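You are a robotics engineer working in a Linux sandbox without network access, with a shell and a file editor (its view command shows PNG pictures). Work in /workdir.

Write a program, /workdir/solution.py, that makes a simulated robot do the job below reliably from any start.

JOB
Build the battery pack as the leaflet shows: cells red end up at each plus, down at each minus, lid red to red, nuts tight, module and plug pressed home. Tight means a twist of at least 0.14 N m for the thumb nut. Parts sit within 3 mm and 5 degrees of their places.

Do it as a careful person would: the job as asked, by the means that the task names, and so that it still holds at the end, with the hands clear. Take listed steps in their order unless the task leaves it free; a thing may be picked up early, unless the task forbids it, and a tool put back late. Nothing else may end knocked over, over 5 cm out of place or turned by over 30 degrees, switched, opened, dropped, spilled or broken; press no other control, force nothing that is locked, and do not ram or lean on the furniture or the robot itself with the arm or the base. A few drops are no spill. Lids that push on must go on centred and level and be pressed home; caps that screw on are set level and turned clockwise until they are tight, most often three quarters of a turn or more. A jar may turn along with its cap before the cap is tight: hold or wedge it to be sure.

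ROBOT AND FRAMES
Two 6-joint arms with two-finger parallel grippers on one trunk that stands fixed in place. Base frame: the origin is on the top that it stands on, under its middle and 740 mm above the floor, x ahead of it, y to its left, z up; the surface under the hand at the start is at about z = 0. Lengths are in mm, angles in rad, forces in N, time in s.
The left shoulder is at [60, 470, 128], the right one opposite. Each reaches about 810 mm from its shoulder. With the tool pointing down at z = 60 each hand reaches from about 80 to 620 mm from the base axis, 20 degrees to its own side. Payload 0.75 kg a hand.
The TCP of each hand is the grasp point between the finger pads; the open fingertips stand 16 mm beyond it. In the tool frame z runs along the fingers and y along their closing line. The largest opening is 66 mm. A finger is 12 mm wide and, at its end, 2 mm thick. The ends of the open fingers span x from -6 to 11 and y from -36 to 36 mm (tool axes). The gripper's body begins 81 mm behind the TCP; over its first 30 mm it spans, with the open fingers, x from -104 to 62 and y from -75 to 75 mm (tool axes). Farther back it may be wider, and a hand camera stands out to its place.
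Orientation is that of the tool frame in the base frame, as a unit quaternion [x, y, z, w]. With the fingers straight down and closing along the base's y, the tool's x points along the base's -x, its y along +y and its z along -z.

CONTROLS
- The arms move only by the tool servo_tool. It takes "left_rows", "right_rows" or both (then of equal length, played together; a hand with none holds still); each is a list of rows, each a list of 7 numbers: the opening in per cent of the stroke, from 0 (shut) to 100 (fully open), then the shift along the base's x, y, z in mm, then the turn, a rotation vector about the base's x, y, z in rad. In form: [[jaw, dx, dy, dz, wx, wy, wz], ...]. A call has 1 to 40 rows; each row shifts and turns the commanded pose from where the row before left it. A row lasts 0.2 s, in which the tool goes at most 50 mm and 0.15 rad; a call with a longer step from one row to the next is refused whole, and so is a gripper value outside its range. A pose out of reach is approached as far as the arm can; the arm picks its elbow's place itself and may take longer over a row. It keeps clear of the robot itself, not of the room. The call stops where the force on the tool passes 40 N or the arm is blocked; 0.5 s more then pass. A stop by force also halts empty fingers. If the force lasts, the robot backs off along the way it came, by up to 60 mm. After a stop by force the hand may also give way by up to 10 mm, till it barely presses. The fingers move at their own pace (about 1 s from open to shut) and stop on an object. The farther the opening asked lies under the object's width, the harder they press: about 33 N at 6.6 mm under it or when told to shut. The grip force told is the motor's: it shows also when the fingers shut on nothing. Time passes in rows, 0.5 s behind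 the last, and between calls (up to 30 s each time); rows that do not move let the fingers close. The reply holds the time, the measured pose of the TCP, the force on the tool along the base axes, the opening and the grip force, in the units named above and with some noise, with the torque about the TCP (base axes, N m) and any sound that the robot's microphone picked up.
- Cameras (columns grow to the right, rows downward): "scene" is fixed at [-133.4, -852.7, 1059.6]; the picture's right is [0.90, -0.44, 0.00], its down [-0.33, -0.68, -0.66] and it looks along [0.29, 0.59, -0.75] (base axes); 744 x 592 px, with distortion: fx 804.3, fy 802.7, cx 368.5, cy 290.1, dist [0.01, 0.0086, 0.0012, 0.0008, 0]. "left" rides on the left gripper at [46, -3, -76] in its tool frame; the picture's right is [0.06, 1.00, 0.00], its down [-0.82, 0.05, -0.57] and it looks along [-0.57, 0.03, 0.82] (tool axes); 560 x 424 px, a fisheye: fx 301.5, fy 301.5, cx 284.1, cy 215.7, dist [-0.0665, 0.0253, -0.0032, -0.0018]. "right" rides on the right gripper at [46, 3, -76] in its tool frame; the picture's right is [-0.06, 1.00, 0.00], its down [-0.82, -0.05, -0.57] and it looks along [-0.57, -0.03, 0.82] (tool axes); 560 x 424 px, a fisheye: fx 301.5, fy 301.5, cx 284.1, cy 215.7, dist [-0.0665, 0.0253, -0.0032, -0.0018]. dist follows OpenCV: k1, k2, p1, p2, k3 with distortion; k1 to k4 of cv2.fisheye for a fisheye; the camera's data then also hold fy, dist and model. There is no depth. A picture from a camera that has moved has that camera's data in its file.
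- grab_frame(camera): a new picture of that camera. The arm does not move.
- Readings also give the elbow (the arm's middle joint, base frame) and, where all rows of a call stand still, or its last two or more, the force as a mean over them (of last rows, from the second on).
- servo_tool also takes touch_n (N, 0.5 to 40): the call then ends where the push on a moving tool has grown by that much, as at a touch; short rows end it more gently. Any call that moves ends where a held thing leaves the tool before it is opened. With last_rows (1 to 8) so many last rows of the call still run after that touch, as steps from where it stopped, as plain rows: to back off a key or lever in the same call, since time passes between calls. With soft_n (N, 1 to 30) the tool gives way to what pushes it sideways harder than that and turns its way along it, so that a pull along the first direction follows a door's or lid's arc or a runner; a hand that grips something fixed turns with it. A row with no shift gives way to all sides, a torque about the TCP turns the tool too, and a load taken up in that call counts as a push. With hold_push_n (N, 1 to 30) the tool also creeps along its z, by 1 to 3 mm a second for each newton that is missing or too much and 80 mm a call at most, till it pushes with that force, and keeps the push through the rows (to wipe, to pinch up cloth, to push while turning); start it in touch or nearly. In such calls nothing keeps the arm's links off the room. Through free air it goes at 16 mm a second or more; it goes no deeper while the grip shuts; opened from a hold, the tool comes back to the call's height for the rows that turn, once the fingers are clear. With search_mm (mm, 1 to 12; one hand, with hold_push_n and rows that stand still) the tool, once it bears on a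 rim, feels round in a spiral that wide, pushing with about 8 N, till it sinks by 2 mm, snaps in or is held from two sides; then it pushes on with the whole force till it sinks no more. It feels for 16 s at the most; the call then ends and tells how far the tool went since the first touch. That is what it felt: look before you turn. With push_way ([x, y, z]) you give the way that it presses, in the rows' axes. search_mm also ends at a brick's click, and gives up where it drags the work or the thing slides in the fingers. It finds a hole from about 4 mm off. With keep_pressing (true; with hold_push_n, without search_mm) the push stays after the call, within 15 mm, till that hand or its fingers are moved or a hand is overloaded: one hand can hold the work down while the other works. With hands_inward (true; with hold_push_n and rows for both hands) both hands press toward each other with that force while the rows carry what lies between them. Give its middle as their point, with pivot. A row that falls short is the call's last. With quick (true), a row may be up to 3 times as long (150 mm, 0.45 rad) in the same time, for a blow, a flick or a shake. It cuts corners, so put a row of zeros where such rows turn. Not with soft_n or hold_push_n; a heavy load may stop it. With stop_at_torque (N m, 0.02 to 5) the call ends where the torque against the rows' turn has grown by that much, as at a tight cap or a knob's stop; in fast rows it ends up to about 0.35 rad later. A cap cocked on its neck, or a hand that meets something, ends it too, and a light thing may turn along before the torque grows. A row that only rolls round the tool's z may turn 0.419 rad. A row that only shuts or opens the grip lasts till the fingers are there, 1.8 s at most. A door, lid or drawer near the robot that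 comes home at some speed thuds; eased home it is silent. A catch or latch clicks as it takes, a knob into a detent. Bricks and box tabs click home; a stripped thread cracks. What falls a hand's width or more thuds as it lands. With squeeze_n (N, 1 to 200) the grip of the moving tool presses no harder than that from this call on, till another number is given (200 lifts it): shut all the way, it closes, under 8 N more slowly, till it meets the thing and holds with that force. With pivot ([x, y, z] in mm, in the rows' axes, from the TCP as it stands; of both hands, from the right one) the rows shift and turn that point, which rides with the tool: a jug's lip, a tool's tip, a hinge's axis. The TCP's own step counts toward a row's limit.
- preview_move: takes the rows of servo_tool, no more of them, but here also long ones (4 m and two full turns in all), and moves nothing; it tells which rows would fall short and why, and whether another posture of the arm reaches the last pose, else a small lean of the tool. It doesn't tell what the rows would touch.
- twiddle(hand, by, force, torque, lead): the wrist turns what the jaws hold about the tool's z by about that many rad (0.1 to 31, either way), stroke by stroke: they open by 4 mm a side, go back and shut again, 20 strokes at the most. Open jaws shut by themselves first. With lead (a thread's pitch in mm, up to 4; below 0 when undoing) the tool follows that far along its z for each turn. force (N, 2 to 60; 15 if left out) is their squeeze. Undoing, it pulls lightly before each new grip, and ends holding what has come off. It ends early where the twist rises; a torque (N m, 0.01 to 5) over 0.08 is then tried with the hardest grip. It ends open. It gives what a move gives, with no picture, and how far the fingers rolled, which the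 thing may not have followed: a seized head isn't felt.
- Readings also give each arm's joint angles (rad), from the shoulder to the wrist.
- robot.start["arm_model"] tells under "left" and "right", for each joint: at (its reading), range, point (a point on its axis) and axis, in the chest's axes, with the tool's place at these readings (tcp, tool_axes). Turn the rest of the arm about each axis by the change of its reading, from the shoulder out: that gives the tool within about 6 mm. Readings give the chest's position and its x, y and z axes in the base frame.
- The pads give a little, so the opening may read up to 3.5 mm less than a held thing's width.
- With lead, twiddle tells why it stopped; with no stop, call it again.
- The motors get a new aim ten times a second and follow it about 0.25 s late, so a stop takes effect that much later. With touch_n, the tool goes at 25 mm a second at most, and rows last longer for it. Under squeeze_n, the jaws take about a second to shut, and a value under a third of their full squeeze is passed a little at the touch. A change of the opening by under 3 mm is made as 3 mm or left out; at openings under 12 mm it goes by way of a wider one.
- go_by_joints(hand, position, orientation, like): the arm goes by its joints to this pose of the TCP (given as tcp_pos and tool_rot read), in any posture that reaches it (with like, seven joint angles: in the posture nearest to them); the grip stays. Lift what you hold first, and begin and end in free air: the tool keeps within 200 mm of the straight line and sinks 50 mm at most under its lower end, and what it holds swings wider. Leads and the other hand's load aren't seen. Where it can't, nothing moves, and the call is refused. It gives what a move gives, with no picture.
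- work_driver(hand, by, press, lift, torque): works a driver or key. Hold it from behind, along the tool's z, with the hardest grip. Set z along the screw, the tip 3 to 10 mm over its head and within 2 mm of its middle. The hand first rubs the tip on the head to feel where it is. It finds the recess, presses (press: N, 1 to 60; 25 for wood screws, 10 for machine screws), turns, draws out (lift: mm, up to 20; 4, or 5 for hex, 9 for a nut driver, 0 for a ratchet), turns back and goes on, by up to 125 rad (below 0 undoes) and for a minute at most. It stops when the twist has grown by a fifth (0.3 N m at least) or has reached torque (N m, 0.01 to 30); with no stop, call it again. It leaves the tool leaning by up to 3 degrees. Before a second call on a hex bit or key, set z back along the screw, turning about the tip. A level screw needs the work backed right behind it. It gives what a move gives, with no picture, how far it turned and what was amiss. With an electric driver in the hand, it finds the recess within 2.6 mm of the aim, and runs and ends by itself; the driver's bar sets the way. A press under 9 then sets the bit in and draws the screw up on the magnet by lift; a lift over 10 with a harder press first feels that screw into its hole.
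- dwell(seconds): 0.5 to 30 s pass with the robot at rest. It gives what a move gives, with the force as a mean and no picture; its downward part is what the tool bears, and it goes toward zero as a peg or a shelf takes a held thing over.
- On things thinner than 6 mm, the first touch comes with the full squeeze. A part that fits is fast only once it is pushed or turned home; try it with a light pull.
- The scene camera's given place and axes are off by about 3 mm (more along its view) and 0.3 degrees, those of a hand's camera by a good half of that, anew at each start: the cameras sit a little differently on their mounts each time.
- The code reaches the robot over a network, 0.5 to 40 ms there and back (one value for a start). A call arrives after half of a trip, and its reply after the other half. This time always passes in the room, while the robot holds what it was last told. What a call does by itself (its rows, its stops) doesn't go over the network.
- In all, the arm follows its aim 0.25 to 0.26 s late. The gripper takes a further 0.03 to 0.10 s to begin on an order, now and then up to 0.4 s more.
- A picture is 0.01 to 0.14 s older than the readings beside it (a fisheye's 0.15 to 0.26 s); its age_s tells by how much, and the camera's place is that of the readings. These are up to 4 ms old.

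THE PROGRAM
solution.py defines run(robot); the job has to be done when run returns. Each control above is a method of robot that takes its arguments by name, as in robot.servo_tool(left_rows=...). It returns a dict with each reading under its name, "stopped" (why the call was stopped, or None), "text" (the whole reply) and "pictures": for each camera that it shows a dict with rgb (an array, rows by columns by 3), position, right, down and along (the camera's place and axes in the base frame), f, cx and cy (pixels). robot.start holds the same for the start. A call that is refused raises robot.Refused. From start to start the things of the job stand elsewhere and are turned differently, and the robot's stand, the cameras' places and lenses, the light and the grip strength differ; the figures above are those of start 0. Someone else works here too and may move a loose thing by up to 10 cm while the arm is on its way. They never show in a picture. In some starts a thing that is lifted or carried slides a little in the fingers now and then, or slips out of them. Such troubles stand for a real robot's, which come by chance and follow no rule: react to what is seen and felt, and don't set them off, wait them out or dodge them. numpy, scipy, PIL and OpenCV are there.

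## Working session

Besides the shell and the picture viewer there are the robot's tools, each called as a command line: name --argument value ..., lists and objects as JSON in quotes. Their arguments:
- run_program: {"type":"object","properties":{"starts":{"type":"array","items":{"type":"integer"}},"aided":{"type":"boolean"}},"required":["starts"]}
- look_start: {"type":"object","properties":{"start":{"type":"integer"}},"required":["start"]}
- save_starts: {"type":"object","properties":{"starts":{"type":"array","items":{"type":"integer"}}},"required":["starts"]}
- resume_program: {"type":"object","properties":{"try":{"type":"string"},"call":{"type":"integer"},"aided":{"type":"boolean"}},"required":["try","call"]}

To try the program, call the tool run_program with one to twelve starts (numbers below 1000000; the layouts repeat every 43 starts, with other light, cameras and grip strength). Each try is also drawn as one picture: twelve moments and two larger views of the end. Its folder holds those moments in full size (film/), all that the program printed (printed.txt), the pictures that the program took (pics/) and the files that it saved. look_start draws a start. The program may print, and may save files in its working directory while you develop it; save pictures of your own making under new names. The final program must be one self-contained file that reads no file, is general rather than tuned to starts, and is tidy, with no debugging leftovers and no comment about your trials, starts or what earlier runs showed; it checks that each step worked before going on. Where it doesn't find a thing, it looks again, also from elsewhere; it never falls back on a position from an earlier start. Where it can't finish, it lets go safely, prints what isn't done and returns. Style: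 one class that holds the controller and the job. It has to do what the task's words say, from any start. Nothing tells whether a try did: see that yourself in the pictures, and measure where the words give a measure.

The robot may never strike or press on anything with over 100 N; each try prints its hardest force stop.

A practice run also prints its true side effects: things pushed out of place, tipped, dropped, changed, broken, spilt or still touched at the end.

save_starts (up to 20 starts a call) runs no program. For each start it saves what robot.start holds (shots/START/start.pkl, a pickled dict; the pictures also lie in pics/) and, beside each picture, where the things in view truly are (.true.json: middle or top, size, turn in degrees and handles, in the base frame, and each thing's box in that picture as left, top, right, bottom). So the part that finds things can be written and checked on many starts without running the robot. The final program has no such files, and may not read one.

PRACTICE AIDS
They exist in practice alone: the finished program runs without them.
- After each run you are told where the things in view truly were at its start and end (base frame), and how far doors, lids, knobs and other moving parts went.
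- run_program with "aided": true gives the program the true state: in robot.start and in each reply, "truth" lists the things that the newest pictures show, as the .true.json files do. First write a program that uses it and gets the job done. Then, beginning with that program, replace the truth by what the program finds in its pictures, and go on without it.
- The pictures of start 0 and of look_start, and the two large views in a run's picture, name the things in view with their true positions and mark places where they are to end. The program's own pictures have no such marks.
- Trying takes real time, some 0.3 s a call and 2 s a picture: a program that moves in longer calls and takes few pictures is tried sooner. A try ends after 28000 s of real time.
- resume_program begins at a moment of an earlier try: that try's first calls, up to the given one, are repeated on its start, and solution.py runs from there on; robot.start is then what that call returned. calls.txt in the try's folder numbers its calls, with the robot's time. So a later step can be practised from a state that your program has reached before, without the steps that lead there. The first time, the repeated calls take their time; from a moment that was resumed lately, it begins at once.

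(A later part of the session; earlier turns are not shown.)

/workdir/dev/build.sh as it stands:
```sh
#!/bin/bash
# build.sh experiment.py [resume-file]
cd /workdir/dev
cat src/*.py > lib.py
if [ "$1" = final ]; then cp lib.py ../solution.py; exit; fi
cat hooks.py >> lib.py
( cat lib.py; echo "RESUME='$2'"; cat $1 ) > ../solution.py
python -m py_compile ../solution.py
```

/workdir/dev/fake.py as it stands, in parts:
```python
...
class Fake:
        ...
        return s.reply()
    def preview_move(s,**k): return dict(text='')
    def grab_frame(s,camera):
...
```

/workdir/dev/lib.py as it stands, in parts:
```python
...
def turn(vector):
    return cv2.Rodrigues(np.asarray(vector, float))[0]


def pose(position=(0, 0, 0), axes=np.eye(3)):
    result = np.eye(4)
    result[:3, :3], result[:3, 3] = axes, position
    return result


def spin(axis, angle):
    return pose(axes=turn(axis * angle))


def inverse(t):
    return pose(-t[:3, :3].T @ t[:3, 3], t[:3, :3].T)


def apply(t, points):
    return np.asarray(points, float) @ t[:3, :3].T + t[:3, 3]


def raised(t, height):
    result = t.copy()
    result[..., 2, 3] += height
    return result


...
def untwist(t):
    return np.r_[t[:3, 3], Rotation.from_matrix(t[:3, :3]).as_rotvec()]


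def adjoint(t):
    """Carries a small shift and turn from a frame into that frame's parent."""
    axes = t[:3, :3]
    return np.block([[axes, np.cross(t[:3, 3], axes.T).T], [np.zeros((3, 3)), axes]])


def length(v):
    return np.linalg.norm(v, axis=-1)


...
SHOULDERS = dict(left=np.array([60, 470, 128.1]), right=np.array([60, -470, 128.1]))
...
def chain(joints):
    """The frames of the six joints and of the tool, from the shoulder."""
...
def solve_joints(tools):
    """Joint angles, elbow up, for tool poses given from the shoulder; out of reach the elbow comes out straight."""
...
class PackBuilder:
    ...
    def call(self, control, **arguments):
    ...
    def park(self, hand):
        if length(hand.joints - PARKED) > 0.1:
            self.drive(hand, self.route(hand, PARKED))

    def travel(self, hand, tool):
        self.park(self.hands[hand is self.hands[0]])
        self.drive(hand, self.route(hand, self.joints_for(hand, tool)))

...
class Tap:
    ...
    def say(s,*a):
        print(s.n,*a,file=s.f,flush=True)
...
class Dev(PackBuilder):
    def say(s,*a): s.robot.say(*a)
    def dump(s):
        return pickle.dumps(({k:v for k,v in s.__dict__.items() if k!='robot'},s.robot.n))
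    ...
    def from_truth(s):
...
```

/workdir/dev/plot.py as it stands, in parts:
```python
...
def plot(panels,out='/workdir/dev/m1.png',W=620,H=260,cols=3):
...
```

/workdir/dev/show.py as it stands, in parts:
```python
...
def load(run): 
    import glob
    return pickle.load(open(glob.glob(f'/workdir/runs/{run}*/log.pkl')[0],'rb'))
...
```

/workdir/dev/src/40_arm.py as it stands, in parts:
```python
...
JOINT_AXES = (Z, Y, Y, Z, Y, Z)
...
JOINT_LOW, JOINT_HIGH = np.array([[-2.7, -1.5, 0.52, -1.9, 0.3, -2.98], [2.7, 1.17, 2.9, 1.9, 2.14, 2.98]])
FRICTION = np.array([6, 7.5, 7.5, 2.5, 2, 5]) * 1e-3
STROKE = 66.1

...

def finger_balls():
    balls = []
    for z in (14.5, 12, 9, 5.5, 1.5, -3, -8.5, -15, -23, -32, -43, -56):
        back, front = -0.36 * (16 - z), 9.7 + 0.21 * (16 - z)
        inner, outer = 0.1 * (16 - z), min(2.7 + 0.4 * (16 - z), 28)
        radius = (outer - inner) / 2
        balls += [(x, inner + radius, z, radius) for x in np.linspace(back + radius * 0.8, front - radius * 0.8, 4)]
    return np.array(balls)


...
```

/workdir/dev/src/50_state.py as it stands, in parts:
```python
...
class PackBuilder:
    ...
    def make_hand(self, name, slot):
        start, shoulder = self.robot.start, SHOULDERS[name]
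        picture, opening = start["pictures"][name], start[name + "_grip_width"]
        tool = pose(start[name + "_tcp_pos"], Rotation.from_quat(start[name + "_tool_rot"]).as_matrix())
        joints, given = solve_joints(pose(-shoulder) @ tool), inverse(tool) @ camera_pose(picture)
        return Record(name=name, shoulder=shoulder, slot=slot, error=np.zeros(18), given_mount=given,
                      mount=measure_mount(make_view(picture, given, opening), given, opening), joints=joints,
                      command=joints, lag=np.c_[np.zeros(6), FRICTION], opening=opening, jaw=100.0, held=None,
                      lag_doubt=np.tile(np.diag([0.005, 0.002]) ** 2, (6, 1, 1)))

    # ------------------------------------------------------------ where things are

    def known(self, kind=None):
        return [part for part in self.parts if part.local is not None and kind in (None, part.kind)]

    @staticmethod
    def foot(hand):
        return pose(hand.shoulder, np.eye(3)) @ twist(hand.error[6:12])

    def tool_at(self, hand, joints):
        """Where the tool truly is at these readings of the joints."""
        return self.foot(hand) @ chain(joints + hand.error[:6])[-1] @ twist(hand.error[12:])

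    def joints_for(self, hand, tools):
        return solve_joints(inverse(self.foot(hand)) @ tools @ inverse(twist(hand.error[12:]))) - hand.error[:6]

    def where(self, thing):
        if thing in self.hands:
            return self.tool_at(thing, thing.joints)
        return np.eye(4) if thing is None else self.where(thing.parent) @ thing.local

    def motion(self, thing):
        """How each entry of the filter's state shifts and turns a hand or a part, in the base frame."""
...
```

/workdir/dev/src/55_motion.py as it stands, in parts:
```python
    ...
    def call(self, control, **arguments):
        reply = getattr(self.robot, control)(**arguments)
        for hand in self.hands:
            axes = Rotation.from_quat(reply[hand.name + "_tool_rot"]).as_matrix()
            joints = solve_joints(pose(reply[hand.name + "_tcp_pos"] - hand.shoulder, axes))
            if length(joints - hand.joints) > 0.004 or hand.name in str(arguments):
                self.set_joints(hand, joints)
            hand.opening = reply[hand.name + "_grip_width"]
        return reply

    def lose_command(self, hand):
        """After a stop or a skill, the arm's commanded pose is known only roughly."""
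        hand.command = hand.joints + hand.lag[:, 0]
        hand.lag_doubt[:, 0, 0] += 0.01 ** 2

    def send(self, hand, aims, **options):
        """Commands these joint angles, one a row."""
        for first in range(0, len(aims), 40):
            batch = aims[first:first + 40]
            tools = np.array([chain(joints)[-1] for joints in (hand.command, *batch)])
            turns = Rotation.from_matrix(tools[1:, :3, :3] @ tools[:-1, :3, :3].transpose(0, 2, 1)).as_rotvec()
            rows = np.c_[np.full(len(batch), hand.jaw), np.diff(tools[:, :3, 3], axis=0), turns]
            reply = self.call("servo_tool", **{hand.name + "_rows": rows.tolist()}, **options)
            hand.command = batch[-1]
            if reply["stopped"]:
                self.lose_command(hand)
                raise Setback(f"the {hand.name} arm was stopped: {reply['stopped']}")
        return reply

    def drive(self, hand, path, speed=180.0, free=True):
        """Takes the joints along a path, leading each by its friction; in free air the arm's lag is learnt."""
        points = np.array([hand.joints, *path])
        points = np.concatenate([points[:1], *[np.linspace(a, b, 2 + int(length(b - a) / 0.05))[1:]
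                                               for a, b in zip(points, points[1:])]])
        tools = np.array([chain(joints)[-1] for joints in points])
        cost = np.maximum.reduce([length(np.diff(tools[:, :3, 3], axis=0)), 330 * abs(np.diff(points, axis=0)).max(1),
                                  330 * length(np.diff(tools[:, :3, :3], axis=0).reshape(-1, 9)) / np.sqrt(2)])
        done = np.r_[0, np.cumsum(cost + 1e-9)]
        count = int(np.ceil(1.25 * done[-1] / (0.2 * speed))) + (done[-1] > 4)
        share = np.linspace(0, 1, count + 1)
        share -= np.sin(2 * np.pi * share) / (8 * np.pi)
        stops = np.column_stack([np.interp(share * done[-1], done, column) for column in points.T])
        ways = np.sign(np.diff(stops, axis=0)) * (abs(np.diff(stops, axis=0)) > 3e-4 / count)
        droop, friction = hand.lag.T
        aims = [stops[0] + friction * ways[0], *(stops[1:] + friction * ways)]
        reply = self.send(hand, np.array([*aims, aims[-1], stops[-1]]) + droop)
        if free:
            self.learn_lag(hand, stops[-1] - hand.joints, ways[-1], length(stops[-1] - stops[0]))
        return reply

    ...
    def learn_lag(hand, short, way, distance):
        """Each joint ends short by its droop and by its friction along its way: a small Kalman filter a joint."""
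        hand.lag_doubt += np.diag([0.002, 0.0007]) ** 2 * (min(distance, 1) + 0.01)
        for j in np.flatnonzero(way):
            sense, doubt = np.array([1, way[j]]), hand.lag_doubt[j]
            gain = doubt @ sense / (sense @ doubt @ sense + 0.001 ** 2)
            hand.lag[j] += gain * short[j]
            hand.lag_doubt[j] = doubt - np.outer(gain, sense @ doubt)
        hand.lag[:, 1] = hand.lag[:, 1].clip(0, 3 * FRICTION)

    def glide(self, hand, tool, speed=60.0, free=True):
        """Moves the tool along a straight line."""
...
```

```bash
cd /workdir; cat $(ls -d runs/* | tail -1)/log.txt | cut -c1-400
```

```text
2   fit l 7.4mm 3.24deg cr0:0.33 st1:0.66 ce6:0.94 ce7:0.60 nu10:0.09 mo12:0.71 0.2s
3   fit r 8.3mm 4.06deg cr0:0.90 li9:0.71 nu10:0.83 nu11:0.83 pl13:0.93 0.1s
6 travel miss [  5.2    5.46   5.02 -21.17   9.75  -2.46]
7   fit r 3.2mm 1.03deg cr0:0.75 st1:0.90 ce2:0.82 ce6:0.55 ce7:0.95 nu10:0.87 0.2s
8 travel miss [ -3.12   0.28   6.16 -27.77  10.42  12.17]
9   fit r 0.4mm 0.27deg cr0:0.82 st1:0.98 ce2:0.88 ce3:0.93 ce4:0.90 ce5:0.97 ce7:1.00 sp8:1.00 0.2s
10 travel miss [  9.54  -0.13  -0.58   0.02 -14.04 -11.67]
11   fit r 0.6mm 0.06deg sp8:0.99 li9:0.74 nu10:0.87 nu11:0.87 pl13:0.95 0.1s
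12 travel miss [  2.72   2.12   0.89 -20.13   7.55  -4.45]
13   fit r 0.5mm 0.22deg cr0:0.78 sp8:0.98 li9:0.80 nu10:0.89 nu11:0.85 pl13:0.91 0.1s
16 glide ['3.83/3.3', '2.51/7.9', '2.51/9.4'] [[14.4, -2.6, 17.4, -18.7, -42.1, 19.3], [3.9, 2.4, 5.5, 2.7, 4.7, 8.9]]
19 glide ['1.13/11.6', '1.69/10.8', '1.11/6.8'] [[14.8, -0.6, 15.7, -19.6, -42.8, 18.4], [4.0, 3.8, 6.6, 2.5, 2.4, 5.5]]
22 glide ['4.02/10.8', '1.82/8.1', '1.51/4.4'] [[14.6, -4.7, 14.1, -20.1, -42.2, 17.9], [4.1, 5.5, 7.2, 2.7, 2.4, 4.4]]
25 glide ['1.17/2.4', '0.74/1.8', '0.93/4.9'] [[13.8, -4.8, 15.5, -21.0, -43.4, 18.1], [4.5, 5.4, 7.9, 2.8, 2.8, 4.5]]
28 glide ['1.73/4.0', '1.34/6.2', '1.42/7.8'] [[13.7, -2.1, 14.0, -22.0, -45.5, 19.8], [4.6, 6.5, 8.1, 3.0, 1.9, 3.2]]
31 glide ['1.29/0.9', '1.11/4.1', '1.56/3.8'] [[15.1, -1.9, 14.2, -22.3, -44.7, 20.9], [5.3, 6.3, 8.1, 2.8, 2.2, 3.5]]
34 glide ['1.82/2.8', '0.87/1.2', '1.11/1.1'] [[14.9, -3.3, 15.2, -22.5, -44.0, 21.6], [5.0, 6.8, 7.2, 2.9, 2.3, 3.3]]
37 glide ['0.70/2.4', '0.80/2.5', '0.80/3.0'] [[14.3, -1.4, 14.8, -23.1, -43.9, 21.9], [5.1, 7.4, 7.3, 3.0, 2.3, 3.0]]
40 glide ['1.79/4.4', '1.64/3.0', '0.68/3.9'] [[17.7, -1.7, 13.7, -24.1, -44.1, 25.5], [5.2, 7.5, 7.3, 3.2, 2.4, 2.2]]
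43 glide ['1.32/3.8', '1.32/4.1', '1.00/5.9'] [[15.7, -1.4, 14.1, -23.1, -44.8, 21.8], [5.7, 7.1, 7.2, 3.6, 1.8, 3.2]]
46 glide ['1.87/4.2', '1.20/4.4', '1.10/1.0'] [[13.5, -1.1, 12.4, -22.8, -43.3, 18.9], [4.7, 7.7, 6.5, 3.3, 1.2, 1.9]]
49 glide ['1.36/2.5', '0.98/2.8', '1.02/5.5'] [[12.2, -2.6, 12.7, -22.1, -43.2, 18.1], [5.1, 8.0, 6.6, 3.5, 1.3, 2.7]]
49 err [ 1.18  0.16 -0.22 -3.76 -0.71  1.81] [-4.44  3.4   0.28] [0.07 0.16 0.03]
51 travel miss [ 3.74 -7.2  -0.21 15.92  4.54 10.89]
52   fit l 1.8mm 1.45deg cr0:0.81 sp8:0.98 li9:0.62 nu10:0.80 nu11:0.87 0.2s
53 travel miss [  0.44   0.64   3.93   2.82 -23.09  -5.67]
54   fit l 2.2mm 1.34deg cr0:0.78 st1:0.87 ce4:0.90 ce6:0.74 ce7:0.83 sp8:0.35 li9:0.60 nu11:0.71 0.2s
55 travel miss [ 2.67 -1.14 -6.14 18.65 10.77  5.77]
56   fit l 3.3mm 0.33deg cr0:0.70 st1:0.88 ce2:0.82 ce3:0.89 ce4:0.83 ce5:0.81 ce6:0.75 ce7:0.89 0.2s
57 travel miss [ -1.22  -6.14  -3.78  17.5  -28.75   4.18]
58   fit l 0.6mm 0.14deg cr0:0.73 st1:0.99 ce2:0.77 ce3:0.95 ce4:0.84 ce5:0.99 ce6:0.81 ce7:0.85 0.1s
61 glide ['6.06/13.6', '1.12/7.6', '1.37/5.9'] [[0.6, 19.2, -5.3, -3.4, -10.4, 2.4], [3.3, 5.8, 9.7, 3.6, 1.0, 6.2]]
64 glide ['1.70/6.8', '2.21/6.2', '0.18/3.1'] [[0.4, 19.6, -5.5, -4.4, -10.7, 2.6], [3.3, 5.5, 8.2, 2.6, 1.1, 5.6]]
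67 glide ['1.47/5.5', '1.42/5.0', '0.73/5.6'] [[1.8, 19.8, -4.9, -4.0, -10.7, 1.8], [3.0, 5.3, 7.4, 2.3, 1.0, 4.7]]
70 glide ['1.26/2.8', '0.54/2.0', '1.39/1.7'] [[4.2, 21.3, -6.0, -5.1, -10.1, 3.5], [3.7, 5.8, 6.5, 2.2, 0.8, 5.2]]
73 glide ['1.42/3.2', '0.57/3.3', '1.40/4.8'] [[3.0, 20.6, -4.4, -5.2, -10.2, 3.4], [4.0, 5.6, 7.2, 2.2, 0.9, 5.0]]
76 glide ['1.67/2.9', '1.05/4.0', '0.45/2.6'] [[3.9, 20.0, -5.6, -5.0, -8.6, 5.8], [4.4, 5.6, 7.7, 2.1, 1.6, 5.6]]
79 glide ['1.06/5.7', '1.51/8.4', '0.63/4.2'] [[4.6, 20.3, -4.6, -4.9, -12.4, 7.0], [4.5, 5.4, 8.0, 2.2, 2.8, 4.4]]
82 glide ['0.92/4.3', '1.88/5.6', '1.48/3.5'] [[4.3, 22.8, -5.7, -4.8, -11.9, 6.0], [3.5, 6.1, 8.5, 2.2, 2.8, 4.8]]
85 glide ['0.96/5.4', '1.15/3.3', '0.69/2.6'] [[3.9, 20.1, -5.0, -4.3, -11.7, 6.3], [3.3, 7.2, 8.8, 2.3, 2.6, 4.9]]
88 glide ['1.66/2.6', '1.29/2.6', '1.72/3.6'] [[2.1, 21.5, -6.4, -3.5, -11.2, 4.9], [3.5, 7.9, 9.4, 2.0, 2.2, 4.6]]
91 glide ['1.55/3.2', '1.61/2.8', '1.51/4.5'] [[2.9, 22.9, -7.5, -3.7, -11.3, 4.5], [3.2, 6.5, 8.1, 1.9, 2.1, 4.2]]
94 glide ['1.57/5.7', '0.83/1.9', '0.76/2.0'] [[4.3, 22.9, -8.5, -3.4, -9.2, 4.9], [3.2, 6.5, 8.3, 2.0, 1.2, 4.3]]
94 err [ 0.92  0.25 -0.46 -4.02 -1.08 -1.73] [-1.8   3.58 -3.2 ] [ 0.57 -1.39  0.02]
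94 == checkpoint cal
99 ! preview_move ['every row is in reach'] None
```

```bash
cd /workdir/dev; export OMP_NUM_THREADS=1; cat > c1.py <<'E'
from lib import *
from plot import plot
import glob
run=sys.argv[1]
L=pickle.load(open(glob.glob(f'/workdir/runs/{run}*/calls.pkl')[0],'rb'))
st=pickle.load(open('/workdir/shots/4/start.pkl','rb'))
P=[]
for h in ('right','left'):
    rd=lambda r:pose(r[h+'_tcp_pos']-SHOULDERS[h],Rotation.from_quat(r[h+'_tool_rot']).as_matrix())
    T=rd(st);T[:3,:3]=np.diag([-1,1,-1.]);q=solve_joints(rd(st));D=[]
    for n,name,k,r in L:
        if name!='servo_tool' or h+'_rows' not in k: continue
        C=[solve_joints(T)]
        for row in k[h+'_rows']: T=pose(T[:3,3]+row[1:4],turn(row[4:])@T[:3,:3]);C.append(solve_joints(T))
        q2=solve_joints(rd(r));C=np.array(C)
        if h=='right' and n<30: print(n,len(C)-1,'step',((C[-2]-C[1])*1e3).round(1),'got',((q2-q)*1e3).round(1),'lead',((C[-2]-q2)*1e3).round(1),'end',((C[-1]-q2)*1e3).round(1),r['clock'])
        if length(q2-q)<.1: D.append(np.r_[C[-2]-q,q2-q])
        q=q2
    D=np.array(D)*1e3
    P+=[(f'{h} q{j+1}: moved vs aim-start',[(D[:,j].clip(-25,25+0),D[:,6+j].clip(-20,20),'.')]) for j in range(6)]
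plot(P)
E
python c1.py 010
```

```text
5 17 step [-916.7 -651.7  885.4   17.4 -248.2 -910.3] got [-917.2 -666.1  889.1   17.  -246.  -906.7] lead [ -5.  -11.   30.6  -1.8 -35.1  -2.5] end [  1.2  -3.6  23.2  -1.9 -33.2   2.7] 8.1
6 23 step [1209.   672.2 -435.5   48.5 -488.   -42.9] got [1206.3  668.9 -419.7   66.5 -491.3  -48.4] lead [  5.8   5.7  -4.2   0.9 -31.4   2.9] end [  1.6  -1.1   5.2  -1.8 -26.6   6.9] 13.2
8 19 step [   -6.8   401.9  -723.8   -25.5   605.  -1168.4] got [   -4.4   417.9  -730.9   -18.8   602.2 -1167.5] lead [ -5.  -10.4   4.5  -2.6 -23.2  -2.8] end [ -1.9 -18.4  23.6  -2.7 -27.3  -0.1] 17.9
10 24 step [ -455.9 -1167.5  1586.6     7.8  -736.2  1151.1] got [ -453.5 -1184.4  1590.8     4.9  -713.8  1156. ] lead [-10.4   8.8  14.2   1.9 -30.7   1.3] end [ -5.9  11.6   2.1   1.4 -30.8  -3.2] 23.6
12 18 step [   16.2   348.4  -368.4   -15.9   317.9 -1158.2] got [    2.4   339.3  -355.6    -7.3   313.3 -1187.4] lead [  7.    6.2   3.3  -2.9 -30.5  -0.4] end [  2.8   6.1   3.9  -2.8 -30.8  10.7] 27.9
14 7 step [  2.7  -4.2  57.   -2.  -79.6   7.5] got [ -1.9   3.   39.    1.5 -66.7  -0.1] lead [  5.4   4.1  17.7  -5.2 -35.5  16.1] end [ -0.4   4.2  17.6  -5.3 -35.3   7.5] 30.0
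15 5 step [ -0.9  -3.8  14.8  -2.7 -11.2   1.8] got [-5.9 -0.3 10.3 -7.6 -5.7  3.3] lead [ -0.7   1.3  19.5   0.9 -38.9  14.2] end [  5.1   2.7  14.4   1.2 -34.8   5.1] 31.5
16 4 step [ 5.  -3.5  4.6  4.9 -5.4 -1.3] got [ 4.9  0.4  7.3 -2.4 -6.3 -1.9] lead [  6.3  -0.5  14.2   5.2 -34.8  -2.6] end [  2.5   1.3   8.5   5.2 -30.1   6.6] 32.8
17 5 step [  8.1  10.5  -4.1   7.5 -12.1   8.4] got [  7.    5.   -0.6   9.2 -13.3  17.9] lead [  7.3  11.9   1.6   2.3 -34.4   5.4] end [  3.5   9.7   6.9  -0.6 -29.6  -3.3] 34.3
18 4 step [ 1.2  5.8 -3.9 -2.1  1.6 -9. ] got [  0.5   5.6  -2.2  -0.7   7.3 -18. ] lead [  7.4  10.    1.2  -2.9 -31.7   5.1] end [  3.3   6.1   7.8  -0.4 -36.4  12.4] 35.6
19 4 step [ 0.6 -0.1 -1.5 -0.9 -6.   8.6] got [  1.   -0.4  -1.8  -0.8 -10.8  12.6] lead [  6.5   6.4   2.5  -2.2 -30.7   8. ] end [  2.5   6.5   9.2   0.1 -27.7   2.1] 36.9
20 5 step [  1.2  -5.3 -12.   -0.6  23.1  -1.8] got [ 0.1  0.9 -5.8 -0.4 21.5 -3.5] lead [  7.9  -4.   -4.   -2.2 -27.4   1. ] end [  3.8  -0.2   2.8   0.3 -30.    6.5] 38.5
21 4 step [ 1.  -6.3 -6.3  0.2  1.7  1. ] got [ 2.3 -0.9 -6.1  1.   2.8  6.7] lead [  5.8  -6.    0.2  -0.4 -29.6   5.4] end [  1.8  -1.2   7.3  -0.6 -32.3   0.1] 39.8
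22 4 step [-1.2 -5.3 -0.3 -0.9 -1.  -5.6] got [-0.8 -1.5  0.6  1.  -2.7 -8.3] lead [ -1.8  -6.2   6.5  -4.  -32.2   2.2] end [  2.3  -1.    6.6  -1.6 -29.8   7. ] 41.1
23 5 step [ -1.2   5.5   5.3  -1.7 -13.8   1.8] got [  0.2   6.2   2.3  -0.8 -12.9   1.5] lead [ -3.    6.8  17.6  -3.9 -34.3   9.6] end [  1.2   1.3  10.4  -1.2 -31.8   5.2] 42.6
24 4 step [-1.4 -0.6  3.  -1.1 -0.9  0.5] got [ 0.2 -0.2  1.3 -0.5  0.8  0.4] lead [ -3.9  -4.2  17.8  -3.6 -35.4   9.3] end [  0.6   1.3  10.1  -0.9 -32.8   5. ] 43.9
25 4 step [-1.7 -0.4  1.7 -0.6 -1.7  0.1] got [-1.3 -1.1  2.   1.5  1.7 -3.4] lead [ -3.1  -3.2  16.4  -5.3 -37.5   8.3] end [  1.5   2.3   8.5  -2.6 -34.9   8.4] 45.2
26 6 step [ -4.3  33.1   2.4  -1.8 -38.5  -1. ] got [ -3.2  28.4   4.8  -0.8 -35.4  -3.3] lead [ -3.8  12.   14.1  -5.  -37.9   2.8] end [  0.7   6.5   6.3  -2.  -35.2   7.2] 46.9
27 4 step [-1.3  4.8 -2.3 -1.2 -3.2  2.8] got [ 0.2 -1.   0.3 -0.3 -5.8  5.7] lead [ -4.5  15.1  -2.5  -4.8 -33.2   6.5] end [  0.1   9.1   5.2  -2.  -30.2   2.4] 48.4
28 4 step [-1.5  5.9 -2.7 -1.1  2.7 -2.7] got [-4.3  7.  -2.4  0.8  8.5 -8.9] lead [ -0.6  10.2  -1.3  -6.1 -35.    6.9] end [  4.1   3.6   6.9  -3.1 -38.   10.6] 49.7
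29 6 step [  9.4 -30.8  -7.7  -1.5  23.1  12.9] got [  5.6 -32.    2.4  -1.   22.8   9.2] lead [ 10.2  -0.8   5.   -5.5 -31.8  13.1] end [  5.7   5.8   5.   -2.5 -33.7  10. ] 51.4
```

View /workdir/dev/m1.png

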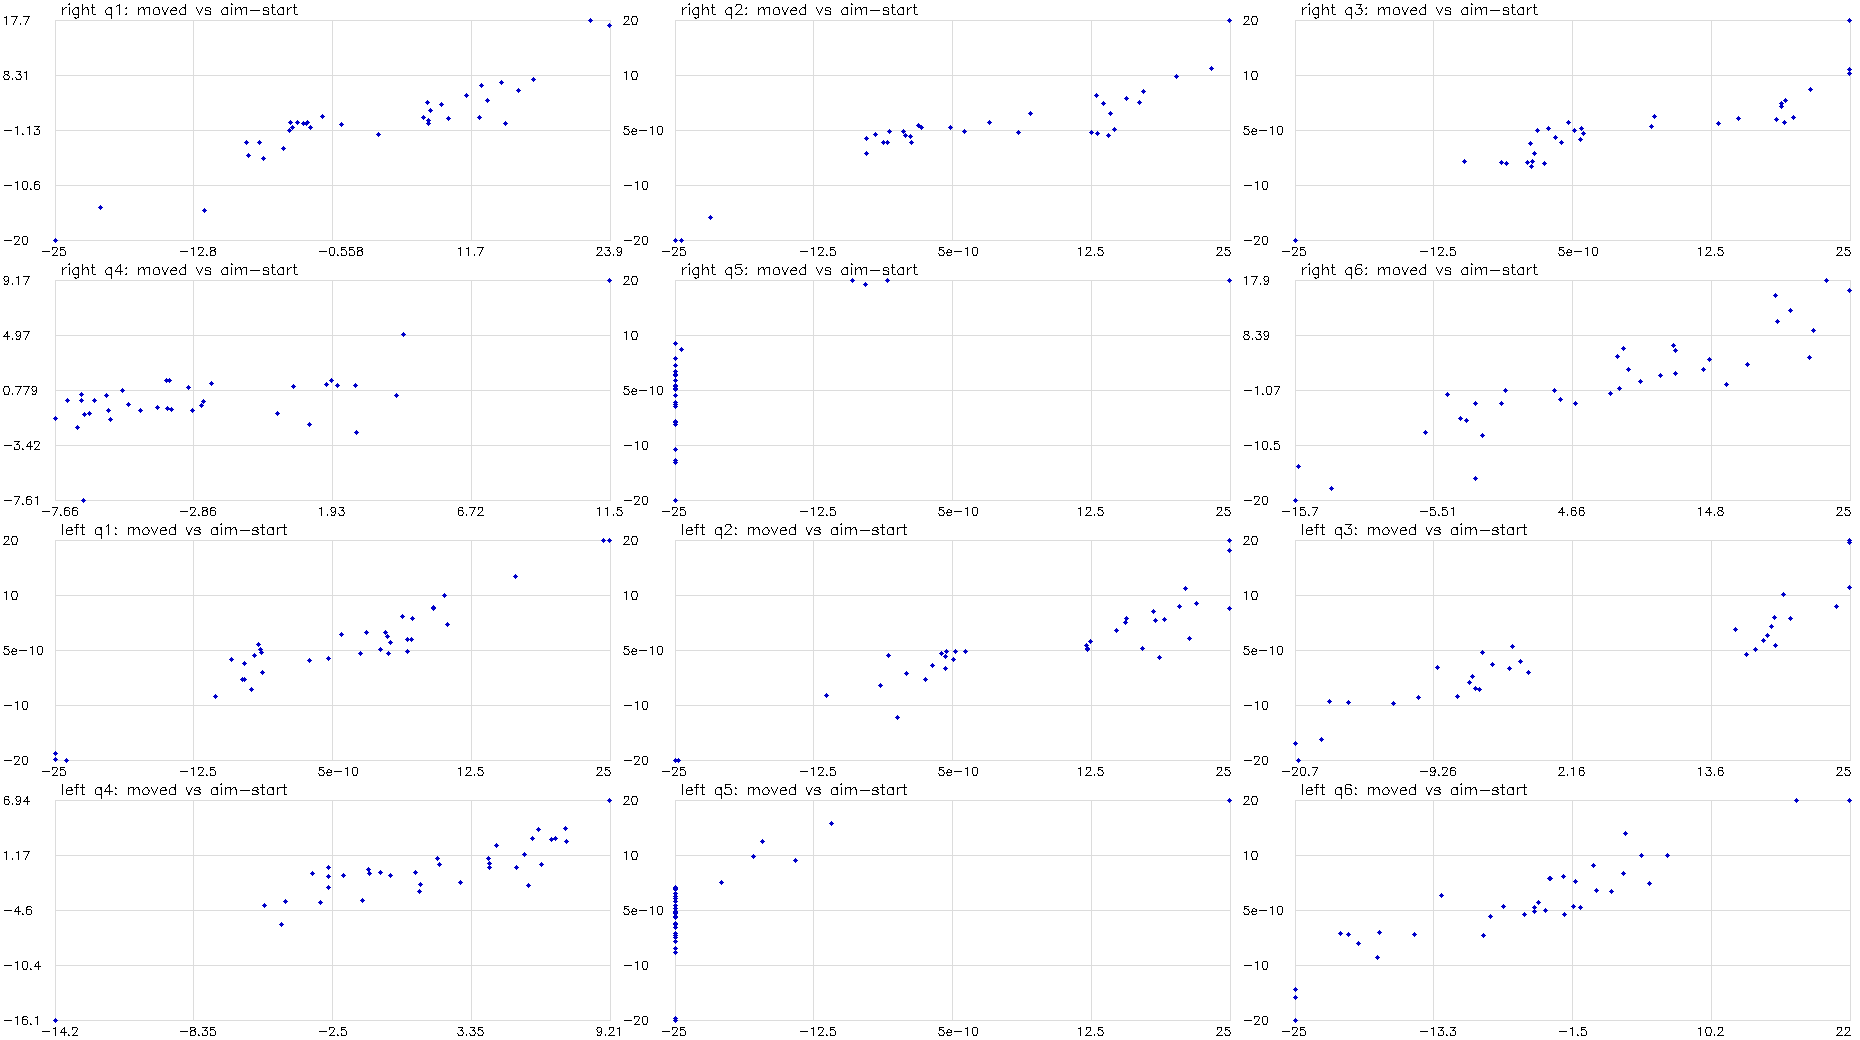

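```bash
cd /workdir/dev; cat > x2.py <<'E'
def experiment(b):
    L,R=b.hands;D=[]
    q0={L:np.array([-.9,0.1,1.5,0,1.5,.3]),R:np.array([.3,-0.3,2.1,0.3,1.1,-1.])}
    for h in (L,R):
        T=pose(h.shoulder)@chain(q0[h])[-1]
        r=b.call('go_by_joints',hand=h.name,position=T[:3,3].tolist(),orientation=Rotation.from_matrix(T[:3,:3]).as_quat().tolist());h.command=q0[h]
        b.say(T[:3,3],(q0[h]-h.joints)*1e3)
    def go(aims):
        k={}
        for h in (L,R):
            A=[h.command]+[q0[h]+a for a in aims];tools=np.array([chain(j)[-1] for j in A])
            turns = Rotation.from_matrix(tools[1:, :3, :3] @ tools[:-1, :3, :3].transpose(0, 2, 1)).as_rotvec()
            k[h.name+'_rows']=np.c_[np.full(len(aims),100),np.diff(tools[:,:3,3],axis=0),turns].tolist();h.command=A[-1]
        r=b.call('servo_tool',**k)
        D.append((np.array(aims),r['clock'],[h.joints-q0[h] for h in (L,R)],[r[h.name+'_joint angles'] for h in (L,R)]))
    a=np.zeros(6)
    for i in range(25):
        a=a*.5+b.random.uniform(-.02,.02,6)
        for j in range(4): go([a])
    for i in range(70):
        aims=[]
        for j in range(b.random.integers(1,3)):
            a=a*.5+b.random.uniform(-.018,.018,6);aims+=[a]*b.random.integers(1,4)
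        go(aims)
    pickle.dump(D,open('id.pkl','wb'))
E
./build.sh x2.py
```

```text
(no output)
```

run_program --starts '[4]' --aided true

```text
start 4: the program ran to its end; ended at 153 s after 172 calls; force stops 0; side effects: none; picture: runs/011_start4/film.png
truly, at the start (base frame, mm): cell cradle middle [246.0, 34.0, 45.0], turned -90.0 degrees; teal cell middle [184.0, 251.0, 38.0], turned -65.0 degrees; teal cell middle [131.0, 268.0, 38.0], turned -15.0 degrees; teal cell middle [164.0, 200.0, 38.0], turned 35.0 degrees; teal cell middle [148.0, 234.0, 38.0], turned 85.0 degrees; teal cell middle [289.0, 329.0, 9.0], turned 11.0 degrees; teal cell middle [200.0, 217.0, 38.0], turned -175.0 degrees; yellow cell spacer middle [119.0, -115.0, 6.0], turned -44.0 degrees; contact lid middle [282.0, -250.0, 10.0], turned -81.0 degrees; thumb nut middle [324.0, -80.0, 8.0], turned 117.0 degrees; thumb nut middle [340.0, -219.0, 8.0], turned -103.0 degrees; blue protection module middle [287.0, 454.0, 9.0], turned 109.0 degrees; orange link plug middle [464.0, -217.0, 6.0], turned -162.0 degrees; battery pack leaflet middle [550.0, 44.0, 133.0], turned -94.0 degrees; cell stand middle [166.0, 243.0, 10.0], turned -65.0 degrees
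truly, at the end (base frame, mm): cell cradle middle [246.0, 34.0, 45.0], turned -90.0 degrees; teal cell middle [184.0, 251.0, 38.0], turned -65.0 degrees; teal cell middle [131.0, 268.0, 38.0], turned -15.0 degrees; teal cell middle [164.0, 200.0, 38.0], turned 35.0 degrees; teal cell middle [148.0, 234.0, 38.0], turned 85.0 degrees; teal cell middle [289.0, 329.0, 9.0], turned 11.0 degrees; teal cell middle [200.0, 217.0, 38.0], turned -175.0 degrees; yellow cell spacer middle [119.0, -115.0, 6.0], turned -44.0 degrees; contact lid middle [282.0, -250.0, 10.0], turned -81.0 degrees; thumb nut middle [324.0, -80.0, 8.0], turned 117.0 degrees; thumb nut middle [340.0, -219.0, 8.0], turned -103.0 degrees; blue protection module middle [287.0, 454.0, 9.0], turned 109.0 degrees; orange link plug middle [464.0, -217.0, 6.0], turned -162.0 degrees; cell stand middle [166.0, 243.0, 10.0], turned -65.0 degrees; battery pack leaflet middle [550.0, 44.0, 133.0], turned -94.0 degrees
calls 172 real 59 s
```

```bash
cd /workdir; R=$(ls -d runs/* | tail -1); cat $R/log.txt | cut -c1-300; cat > dev/c2.py <<'E'
import pickle,sys,numpy as np
from plot import plot
D=pickle.load(open(sys.argv[1]+'/id.pkl','rb'))[:100]
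t=np.array([d[1] for d in D]);A=np.array([d[0][-1] for d in D])*1e3
P=[]
for h in (0,):
    Q=np.array([d[2][h] for d in D])*1e3;J=np.array([d[3][h] for d in D])[:,[0,1,3,4,5,6]]*[-1,1,1,-1,1,-1]*1e3;J=J-np.array([-.9,0.1,1.5,0,1.5,.3])*1e3
    P+=[(f'{h} q{j+1}',[(t,A[:,j]),(t,Q[:,j]),(t,J[:,j],'.')]) for j in range(6)]
plot(P,W=930,H=330,cols=2)
E
python dev/c2.py $R
```

```text
1 ! go_by_joints [] None
1 [307.01 158.72 212.37] [ -4.97 -24.25  -3.66   0.25  -1.04   8.46]
2 ! go_by_joints [] None
2 [ 340.59 -328.15  177.98] [ -5.33 -20.85   3.42   5.25  -9.89  -6.82]
```

View /workdir/dev/m1.png

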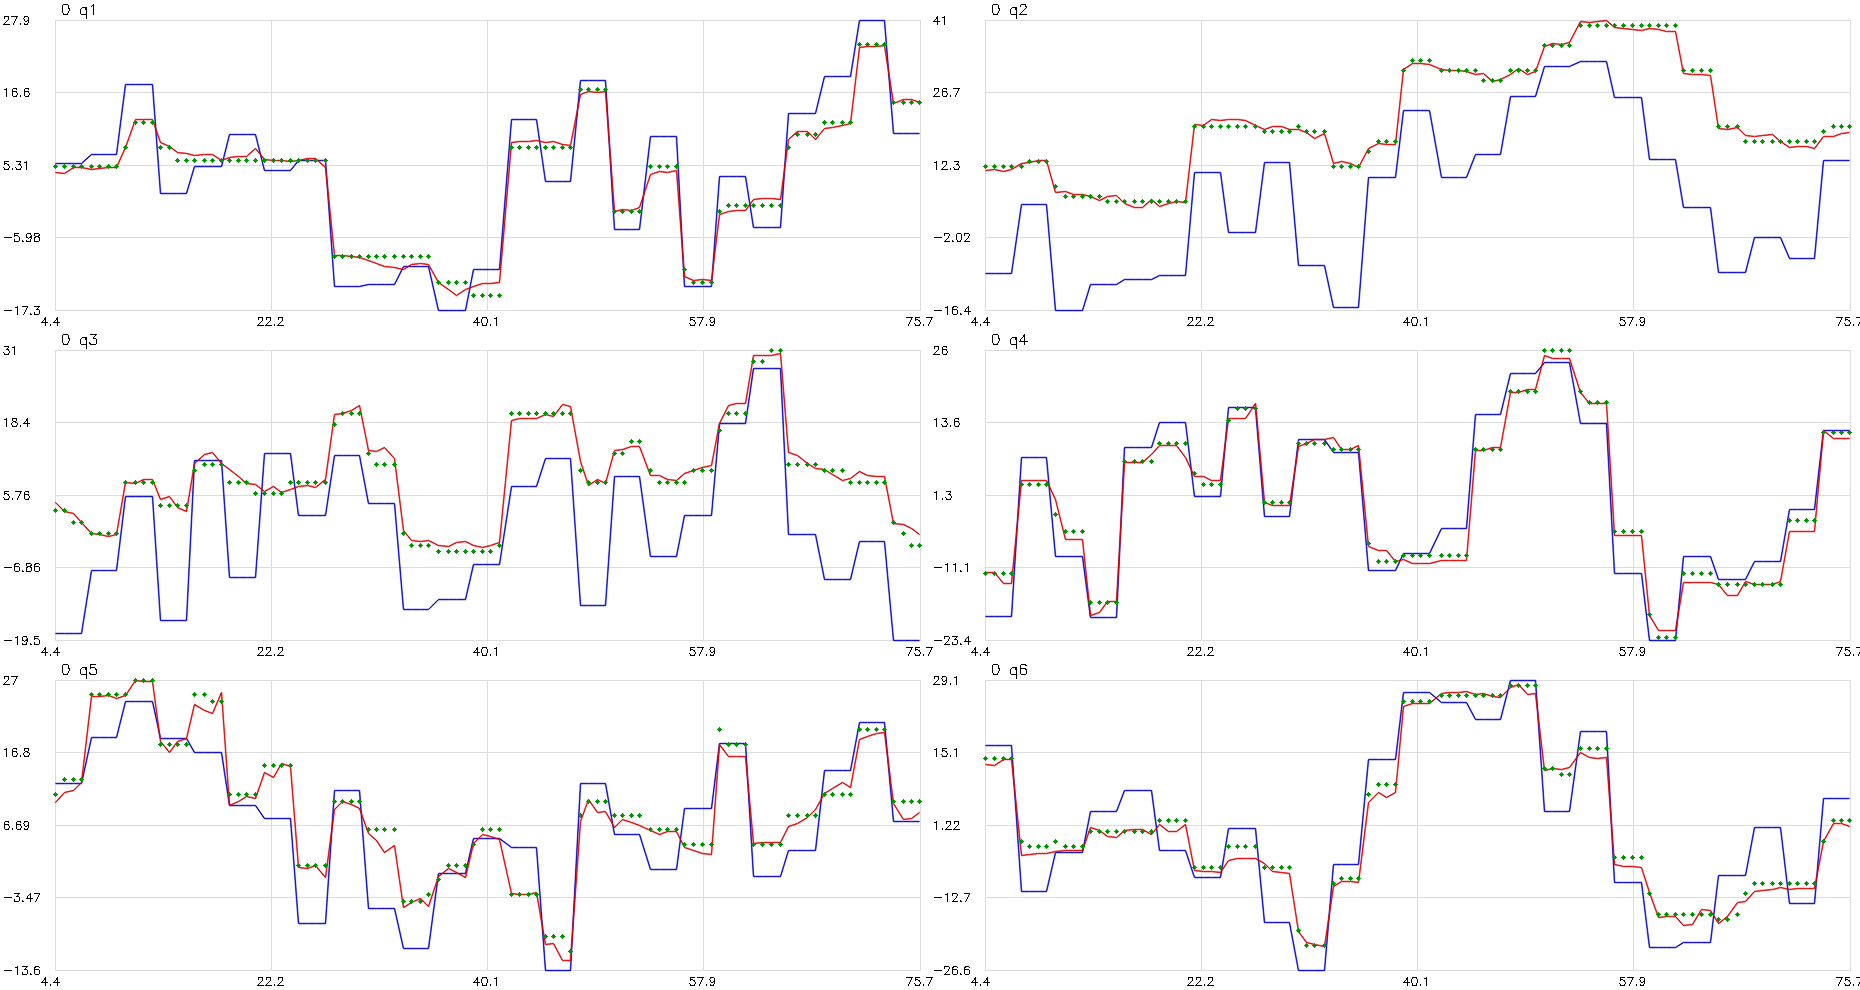

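```bash
cd /workdir/dev; python - <<'E'
import re
s=open('src/55_motion.py').read()
a=s.index('    def lose_command');b=s.index('    def send')
s=s[:a]+'''    def lose_command(self, hand):
        """After a stop or a skill, the arm's commanded pose is known only roughly."""
        hand.command, hand.way, hand.in_step = hand.joints + droop(hand.joints), np.zeros(6), False
        hand.lag[:, 0] = 0
        hand.lag_doubt[:, 0, 0] += 0.01 ** 2

    def get_in_step(self, hand):
        """In free air, commands the arm to where it is, so that the commanded pose is known again."""
        hand.command, hand.way, hand.in_step = hand.joints + droop(hand.joints), np.zeros(6), True
        hand.lag[:, 0] = 0
        tool = pose(hand.shoulder) @ chain(hand.command)[-1]
        self.call("go_by_joints", hand=hand.name, position=tool[:3, 3].tolist(), like=list(hand.angles),
                  orientation=Rotation.from_matrix(tool[:3, :3]).as_quat().tolist())

'''+s[b:]
s=s.replace('''            hand.opening = reply[hand.name + "_grip_width"]''','''            hand.opening, hand.angles = reply[hand.name + "_grip_width"], reply[hand.name + "_joint angles"]''')
a=s.index('        count = int(np.ceil(1.25');b=s.index('    @staticmethod\n    def learn_lag')
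s=s[:a]+'''        count = int(np.ceil(1.6 * done[-1] / (0.2 * speed))) + 2
        share = (1 - np.cos(np.linspace(0, np.pi, count + 1))) / 2
        stops = np.column_stack([np.interp(share * done[-1], done, column) for column in points.T])
        steps, aims = np.diff(stops, axis=0), []
        moving = np.ptp(stops, axis=0) > 5e-4
        for stop, step in zip(stops, [steps[0], *steps]):
            hand.way = np.where(moving & (step != 0), np.sign(step), hand.way)
            aims += [np.where(moving, stop + droop(stop) + hand.lag[:, 0] + hand.lag[:, 1] * hand.way, hand.command)]
        reply = self.send(hand, np.array([*aims, aims[-1]]))
        if free:
            self.learn_lag(hand, stops[-1] - hand.joints, hand.way * moving, length(stops[-1] - stops[0]))
        return reply

'''+s[b:]
s=s.replace("np.diag([0.002, 0.0007]) ** 2 * (min(distance, 1) + 0.01)","np.diag([0.002, 0.0005]) ** 2 * (min(distance, 1) + 0.1)").replace("0.001 ** 2)","0.0012 ** 2)")
s+='''    def trim(self, hand, tool, point, tolerance=0.25):
        """Brings a point of the tool over its place, and the tool's heading right, by small turns of the wrist."""
        for _ in range(4):
            now = self.where(hand)
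            at, effect = apply(now, point), self.motion(hand)[:, hand.slot][:, 3:6]
            miss = np.r_[(apply(tool, point) - at)[:2], 60 * untwist(tool @ inverse(now))[5]]
            if length(miss) < tolerance:
                break
            effect = np.r_[(adjoint(pose(-at)) @ effect)[:2], 60 * effect[5:]]
            step = np.linalg.solve(effect.T @ effect + 400 * np.eye(3), effect.T @ miss)
            self.drive(hand, [hand.joints + np.r_[0, 0, 0, step]], 30)

'''
open('src/55_motion.py','w').write(s)
s=open('src/50_state.py').read()
s=s.replace("opening=opening, jaw=100.0, held=None,","opening=opening, jaw=100.0, held=None,\n                      way=np.zeros(6), in_step=False, angles=start[name + \"_joint angles\"],")
open('src/50_state.py','w').write(s)
s=open('src/40_arm.py').read()
s=s.replace('''def finger_balls''','''def droop(joints):
    """How far each joint must be led against the arm's weight."""
    frames = chain(joints)
    masses = [(apply(frames[i], place), mass) for i, place, mass in MASSES]
    return SOFTNESS * [sum(mass * np.cross(at - frames[j][:3, 3], Z) for at, mass in masses[max(0, min(j - 1, 2)):])
                       @ frames[j][:3, :3] @ JOINT_AXES[j] for j in range(6)]


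def finger_balls''').replace('STROKE = 66.1','''MASSES = [(1, (20, 0, 190), 0.8), (2, (0, 0, 180), 1.2), (5, (0, 0, -20), 0.9)]
SOFTNESS = np.array([0, 15, 20, 0, 0, 0]) * 1e-6
STROKE = 66.1''')
open('src/40_arm.py','w').write(s)
E
cat > x3.py <<'E'
def experiment(b):
    b.from_truth();L,R=b.hands;D=[]
    for h in b.hands: b.get_in_step(h)
    for h in b.hands: b.park(h)
    down=pose(axes=np.diag([-1.,1,-1]));rng=b.random
    for h in (R,L):
        n=0
        while n<12:
            c=np.r_[rng.uniform(120,330),-np.sign(h.shoulder[1])*rng.uniform(-350,60),150];a=np.arctan2(*(c-h.shoulder)[1::-1])
            T=pose(c)@spin(Z,a+rng.uniform(-2,2))@spin(Y,rng.uniform(-.7,.7)*(n%2))@down
            q=b.joints_for(h,raised(T,40))
            if (q<JOINT_LOW).any() or (q>JOINT_HIGH).any(): continue
            n+=1;pt=apply(inverse(T),c-[0,0,45]);o=[]
            def err(T): 
                D.append((h.name,len(o),h.joints,h.command,h.way));e=apply(b.where(h),pt)-apply(T,pt);o.append('%.2f,%.1f/%.0f'%(length(e[:2]),e[2],1e3*length(untwist(inverse(T)@b.where(h))[3:])))
            b.travel(h,raised(T,40));err(raised(T,40))
            b.glide(h,raised(T,15));err(raised(T,15))
            b.glide(h,raised(T,4),30);err(raised(T,4));k=b.robot.n
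            b.trim(h,raised(T,4),pt);err(raised(T,4));k=b.robot.n-k
            T=raised(b.where(h),-7);b.glide(h,T,20);err(T)
            b.say(k,'  '.join(o))
        b.say((h.lag*1e3).T.round(1).tolist())
    pickle.dump(D,open('id.pkl','wb'))
E
cat >> fake.py <<'E'
E
sed -i 's|    def preview_move|    def go_by_joints(s,hand,position,orientation,like):\n        s.T[hand]=s.m.pose(position,Rotation.from_quat(orientation).as_matrix());return s.reply()\n    def preview_move|; s|h+._finger_force.:0|h+"_finger_force":0,h+"_joint angles":[0]*7|' fake.py
./build.sh x3.py; export OMP_NUM_THREADS=1; python fake.py 4; head -5 /tmp/fake/log.txt
```

```text
calls 109 real 1 s
2 ! go_by_joints [''] None
3 ! go_by_joints [''] None
10 1 4.14,-2.8/10  1.07,-0.2/1  0.44,-0.1/1  0.09,-0.1/2  0.05,-0.1/0
16 1 2.22,9.1/22  0.57,-0.0/1  0.25,0.2/0  0.06,0.0/2  0.06,0.1/0
20 0 0.32,-0.9/4  0.18,-2.2/8  0.13,-0.6/2  0.13,-0.6/2  0.07,-0.3/1
```

run_program --starts '[4]' --aided true

```text
start 4: the program ran to its end; ended at 442 s after 195 calls; force stops 0; side effects: none; picture: runs/012_start4/film.png
truly, at the start (base frame, mm): cell cradle middle [246.0, 34.0, 45.0], turned -90.0 degrees; teal cell middle [184.0, 251.0, 38.0], turned -65.0 degrees; teal cell middle [131.0, 268.0, 38.0], turned -15.0 degrees; teal cell middle [164.0, 200.0, 38.0], turned 35.0 degrees; teal cell middle [148.0, 234.0, 38.0], turned 85.0 degrees; teal cell middle [289.0, 329.0, 9.0], turned 11.0 degrees; teal cell middle [200.0, 217.0, 38.0], turned -175.0 degrees; yellow cell spacer middle [119.0, -115.0, 6.0], turned -44.0 degrees; contact lid middle [282.0, -250.0, 10.0], turned -81.0 degrees; thumb nut middle [324.0, -80.0, 8.0], turned 117.0 degrees; thumb nut middle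 [340.0, -219.0, 8.0], turned -103.0 degrees; blue protection module middle [287.0, 454.0, 9.0], turned 109.0 degrees; orange link plug middle [464.0, -217.0, 6.0], turned -162.0 degrees; battery pack leaflet middle [550.0, 44.0, 133.0], turned -94.0 degrees; cell stand middle [166.0, 243.0, 10.0], turned -65.0 degrees
truly, at the end (base frame, mm): cell cradle middle [246.0, 34.0, 45.0], turned -90.0 degrees; teal cell middle [184.0, 251.0, 38.0], turned -65.0 degrees; teal cell middle [131.0, 268.0, 38.0], turned -15.0 degrees; teal cell middle [164.0, 200.0, 38.0], turned 35.0 degrees; teal cell middle [148.0, 234.0, 38.0], turned 85.0 degrees; teal cell middle [289.0, 329.0, 9.0], turned 11.0 degrees; teal cell middle [200.0, 217.0, 38.0], turned -175.0 degrees; yellow cell spacer middle [119.0, -115.0, 6.0], turned -44.0 degrees; contact lid middle [282.0, -250.0, 10.0], turned -81.0 degrees; thumb nut middle [324.0, -80.0, 8.0], turned 117.0 degrees; thumb nut middle [340.0, -219.0, 8.0], turned -103.0 degrees; blue protection module middle [287.0, 454.0, 9.0], turned 109.0 degrees; orange link plug middle [464.0, -217.0, 6.0], turned -162.0 degrees; cell stand middle [166.0, 243.0, 10.0], turned -65.0 degrees; battery pack leaflet middle [550.0, 44.0, 133.0], turned -94.0 degrees
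calls 195 real 142 s
```

```bash
cd /workdir; R=$(ls -d runs/* | tail -1); cat $R/log.txt | cut -c1-300
```

```text
2 ! go_by_joints [] None
3 ! go_by_joints [] None
13 4 2.37,-5.9/10  2.38,4.2/4  0.55,2.5/4  0.58,-0.5/10  0.13,-0.2/2
22 4 2.09,0.7/8  0.50,-1.2/8  1.00,0.6/6  0.51,-3.6/9  0.68,0.7/3
30 4 2.24,-0.3/8  1.16,-0.3/5  0.31,-0.5/6  0.34,-3.0/7  0.98,-0.4/8
38 4 1.73,-0.3/7  0.77,0.6/3  2.07,-0.6/5  0.13,-3.7/7  0.47,0.1/6
46 4 1.35,1.1/10  1.14,-0.7/8  0.85,1.7/4  0.73,-0.2/4  0.12,0.0/8
54 4 1.29,-0.7/8  1.53,0.1/7  0.65,-0.4/4  0.09,-2.3/4  0.87,-0.2/3
61 3 2.14,0.2/7  1.03,-0.1/3  1.06,1.5/5  0.10,-1.1/3  0.96,-0.7/4
69 4 1.27,-4.6/14  1.02,0.3/5  1.73,0.7/8  1.21,-2.6/8  0.46,0.9/4
77 4 1.95,0.7/6  1.40,-1.4/5  0.44,-3.1/10  1.05,-6.4/7  1.31,-2.4/5
85 4 0.51,1.7/6  1.11,-2.2/10  1.00,-2.3/7  0.42,-2.8/5  0.35,0.1/3
93 4 2.79,5.6/22  1.30,-4.3/8  1.42,-4.1/8  0.79,-3.2/2  0.50,-1.8/6
101 4 0.90,0.9/7  2.19,2.0/10  1.66,1.5/5  1.29,-2.0/11  0.81,-0.4/6
101 [[1.3, -7.3, -8.2, 4.1, 4.0, 1.7], [5.8, 9.3, 11.7, 1.7, 2.6, 4.4]]
111 4 1.44,0.3/8  1.22,0.6/3  1.31,0.1/2  0.89,-1.4/2  0.93,-1.3/3
119 4 2.05,0.1/1  0.64,-0.9/5  1.10,-1.1/4  0.42,-3.8/5  0.93,-1.1/4
123 0 2.91,1.9/10  0.81,-0.9/4  0.06,0.1/3  0.06,0.1/3  0.39,-1.4/5
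131 4 2.83,1.0/9  0.82,-1.6/7  0.68,0.3/6  1.03,-2.4/8  1.22,0.0/7
139 4 3.68,1.7/6  1.77,-0.8/6  1.25,-1.2/6  0.53,-3.7/5  0.98,-0.9/4
147 4 2.14,0.6/5  0.82,-2.5/8  0.36,0.1/7  0.28,-3.9/3  1.03,-2.5/4
155 4 2.70,-1.9/6  1.36,1.9/4  1.32,0.8/3  1.28,-1.6/6  1.02,0.2/3
163 4 0.81,0.7/16  1.72,-2.3/11  1.04,0.8/4  0.97,0.3/9  0.47,-0.9/6
171 4 1.32,-3.0/5  0.63,-1.3/2  0.93,1.6/3  0.98,-0.9/3  1.42,-0.5/8
179 4 0.60,3.2/18  1.05,-1.3/2  1.42,0.6/5  1.16,-3.5/11  1.72,-0.8/5
187 4 2.00,2.0/14  1.31,-3.9/13  1.50,-4.7/16  1.30,-4.4/14  0.33,-0.8/2
195 4 2.95,3.8/10  1.07,-2.0/4  0.52,-1.1/4  1.52,-2.6/17  0.52,-1.2/6
195 [[-1.7, -4.1, -28.1, -1.9, 13.1, -7.7], [4.3, 11.1, 17.9, 2.2, 0.4, 4.6]]
```

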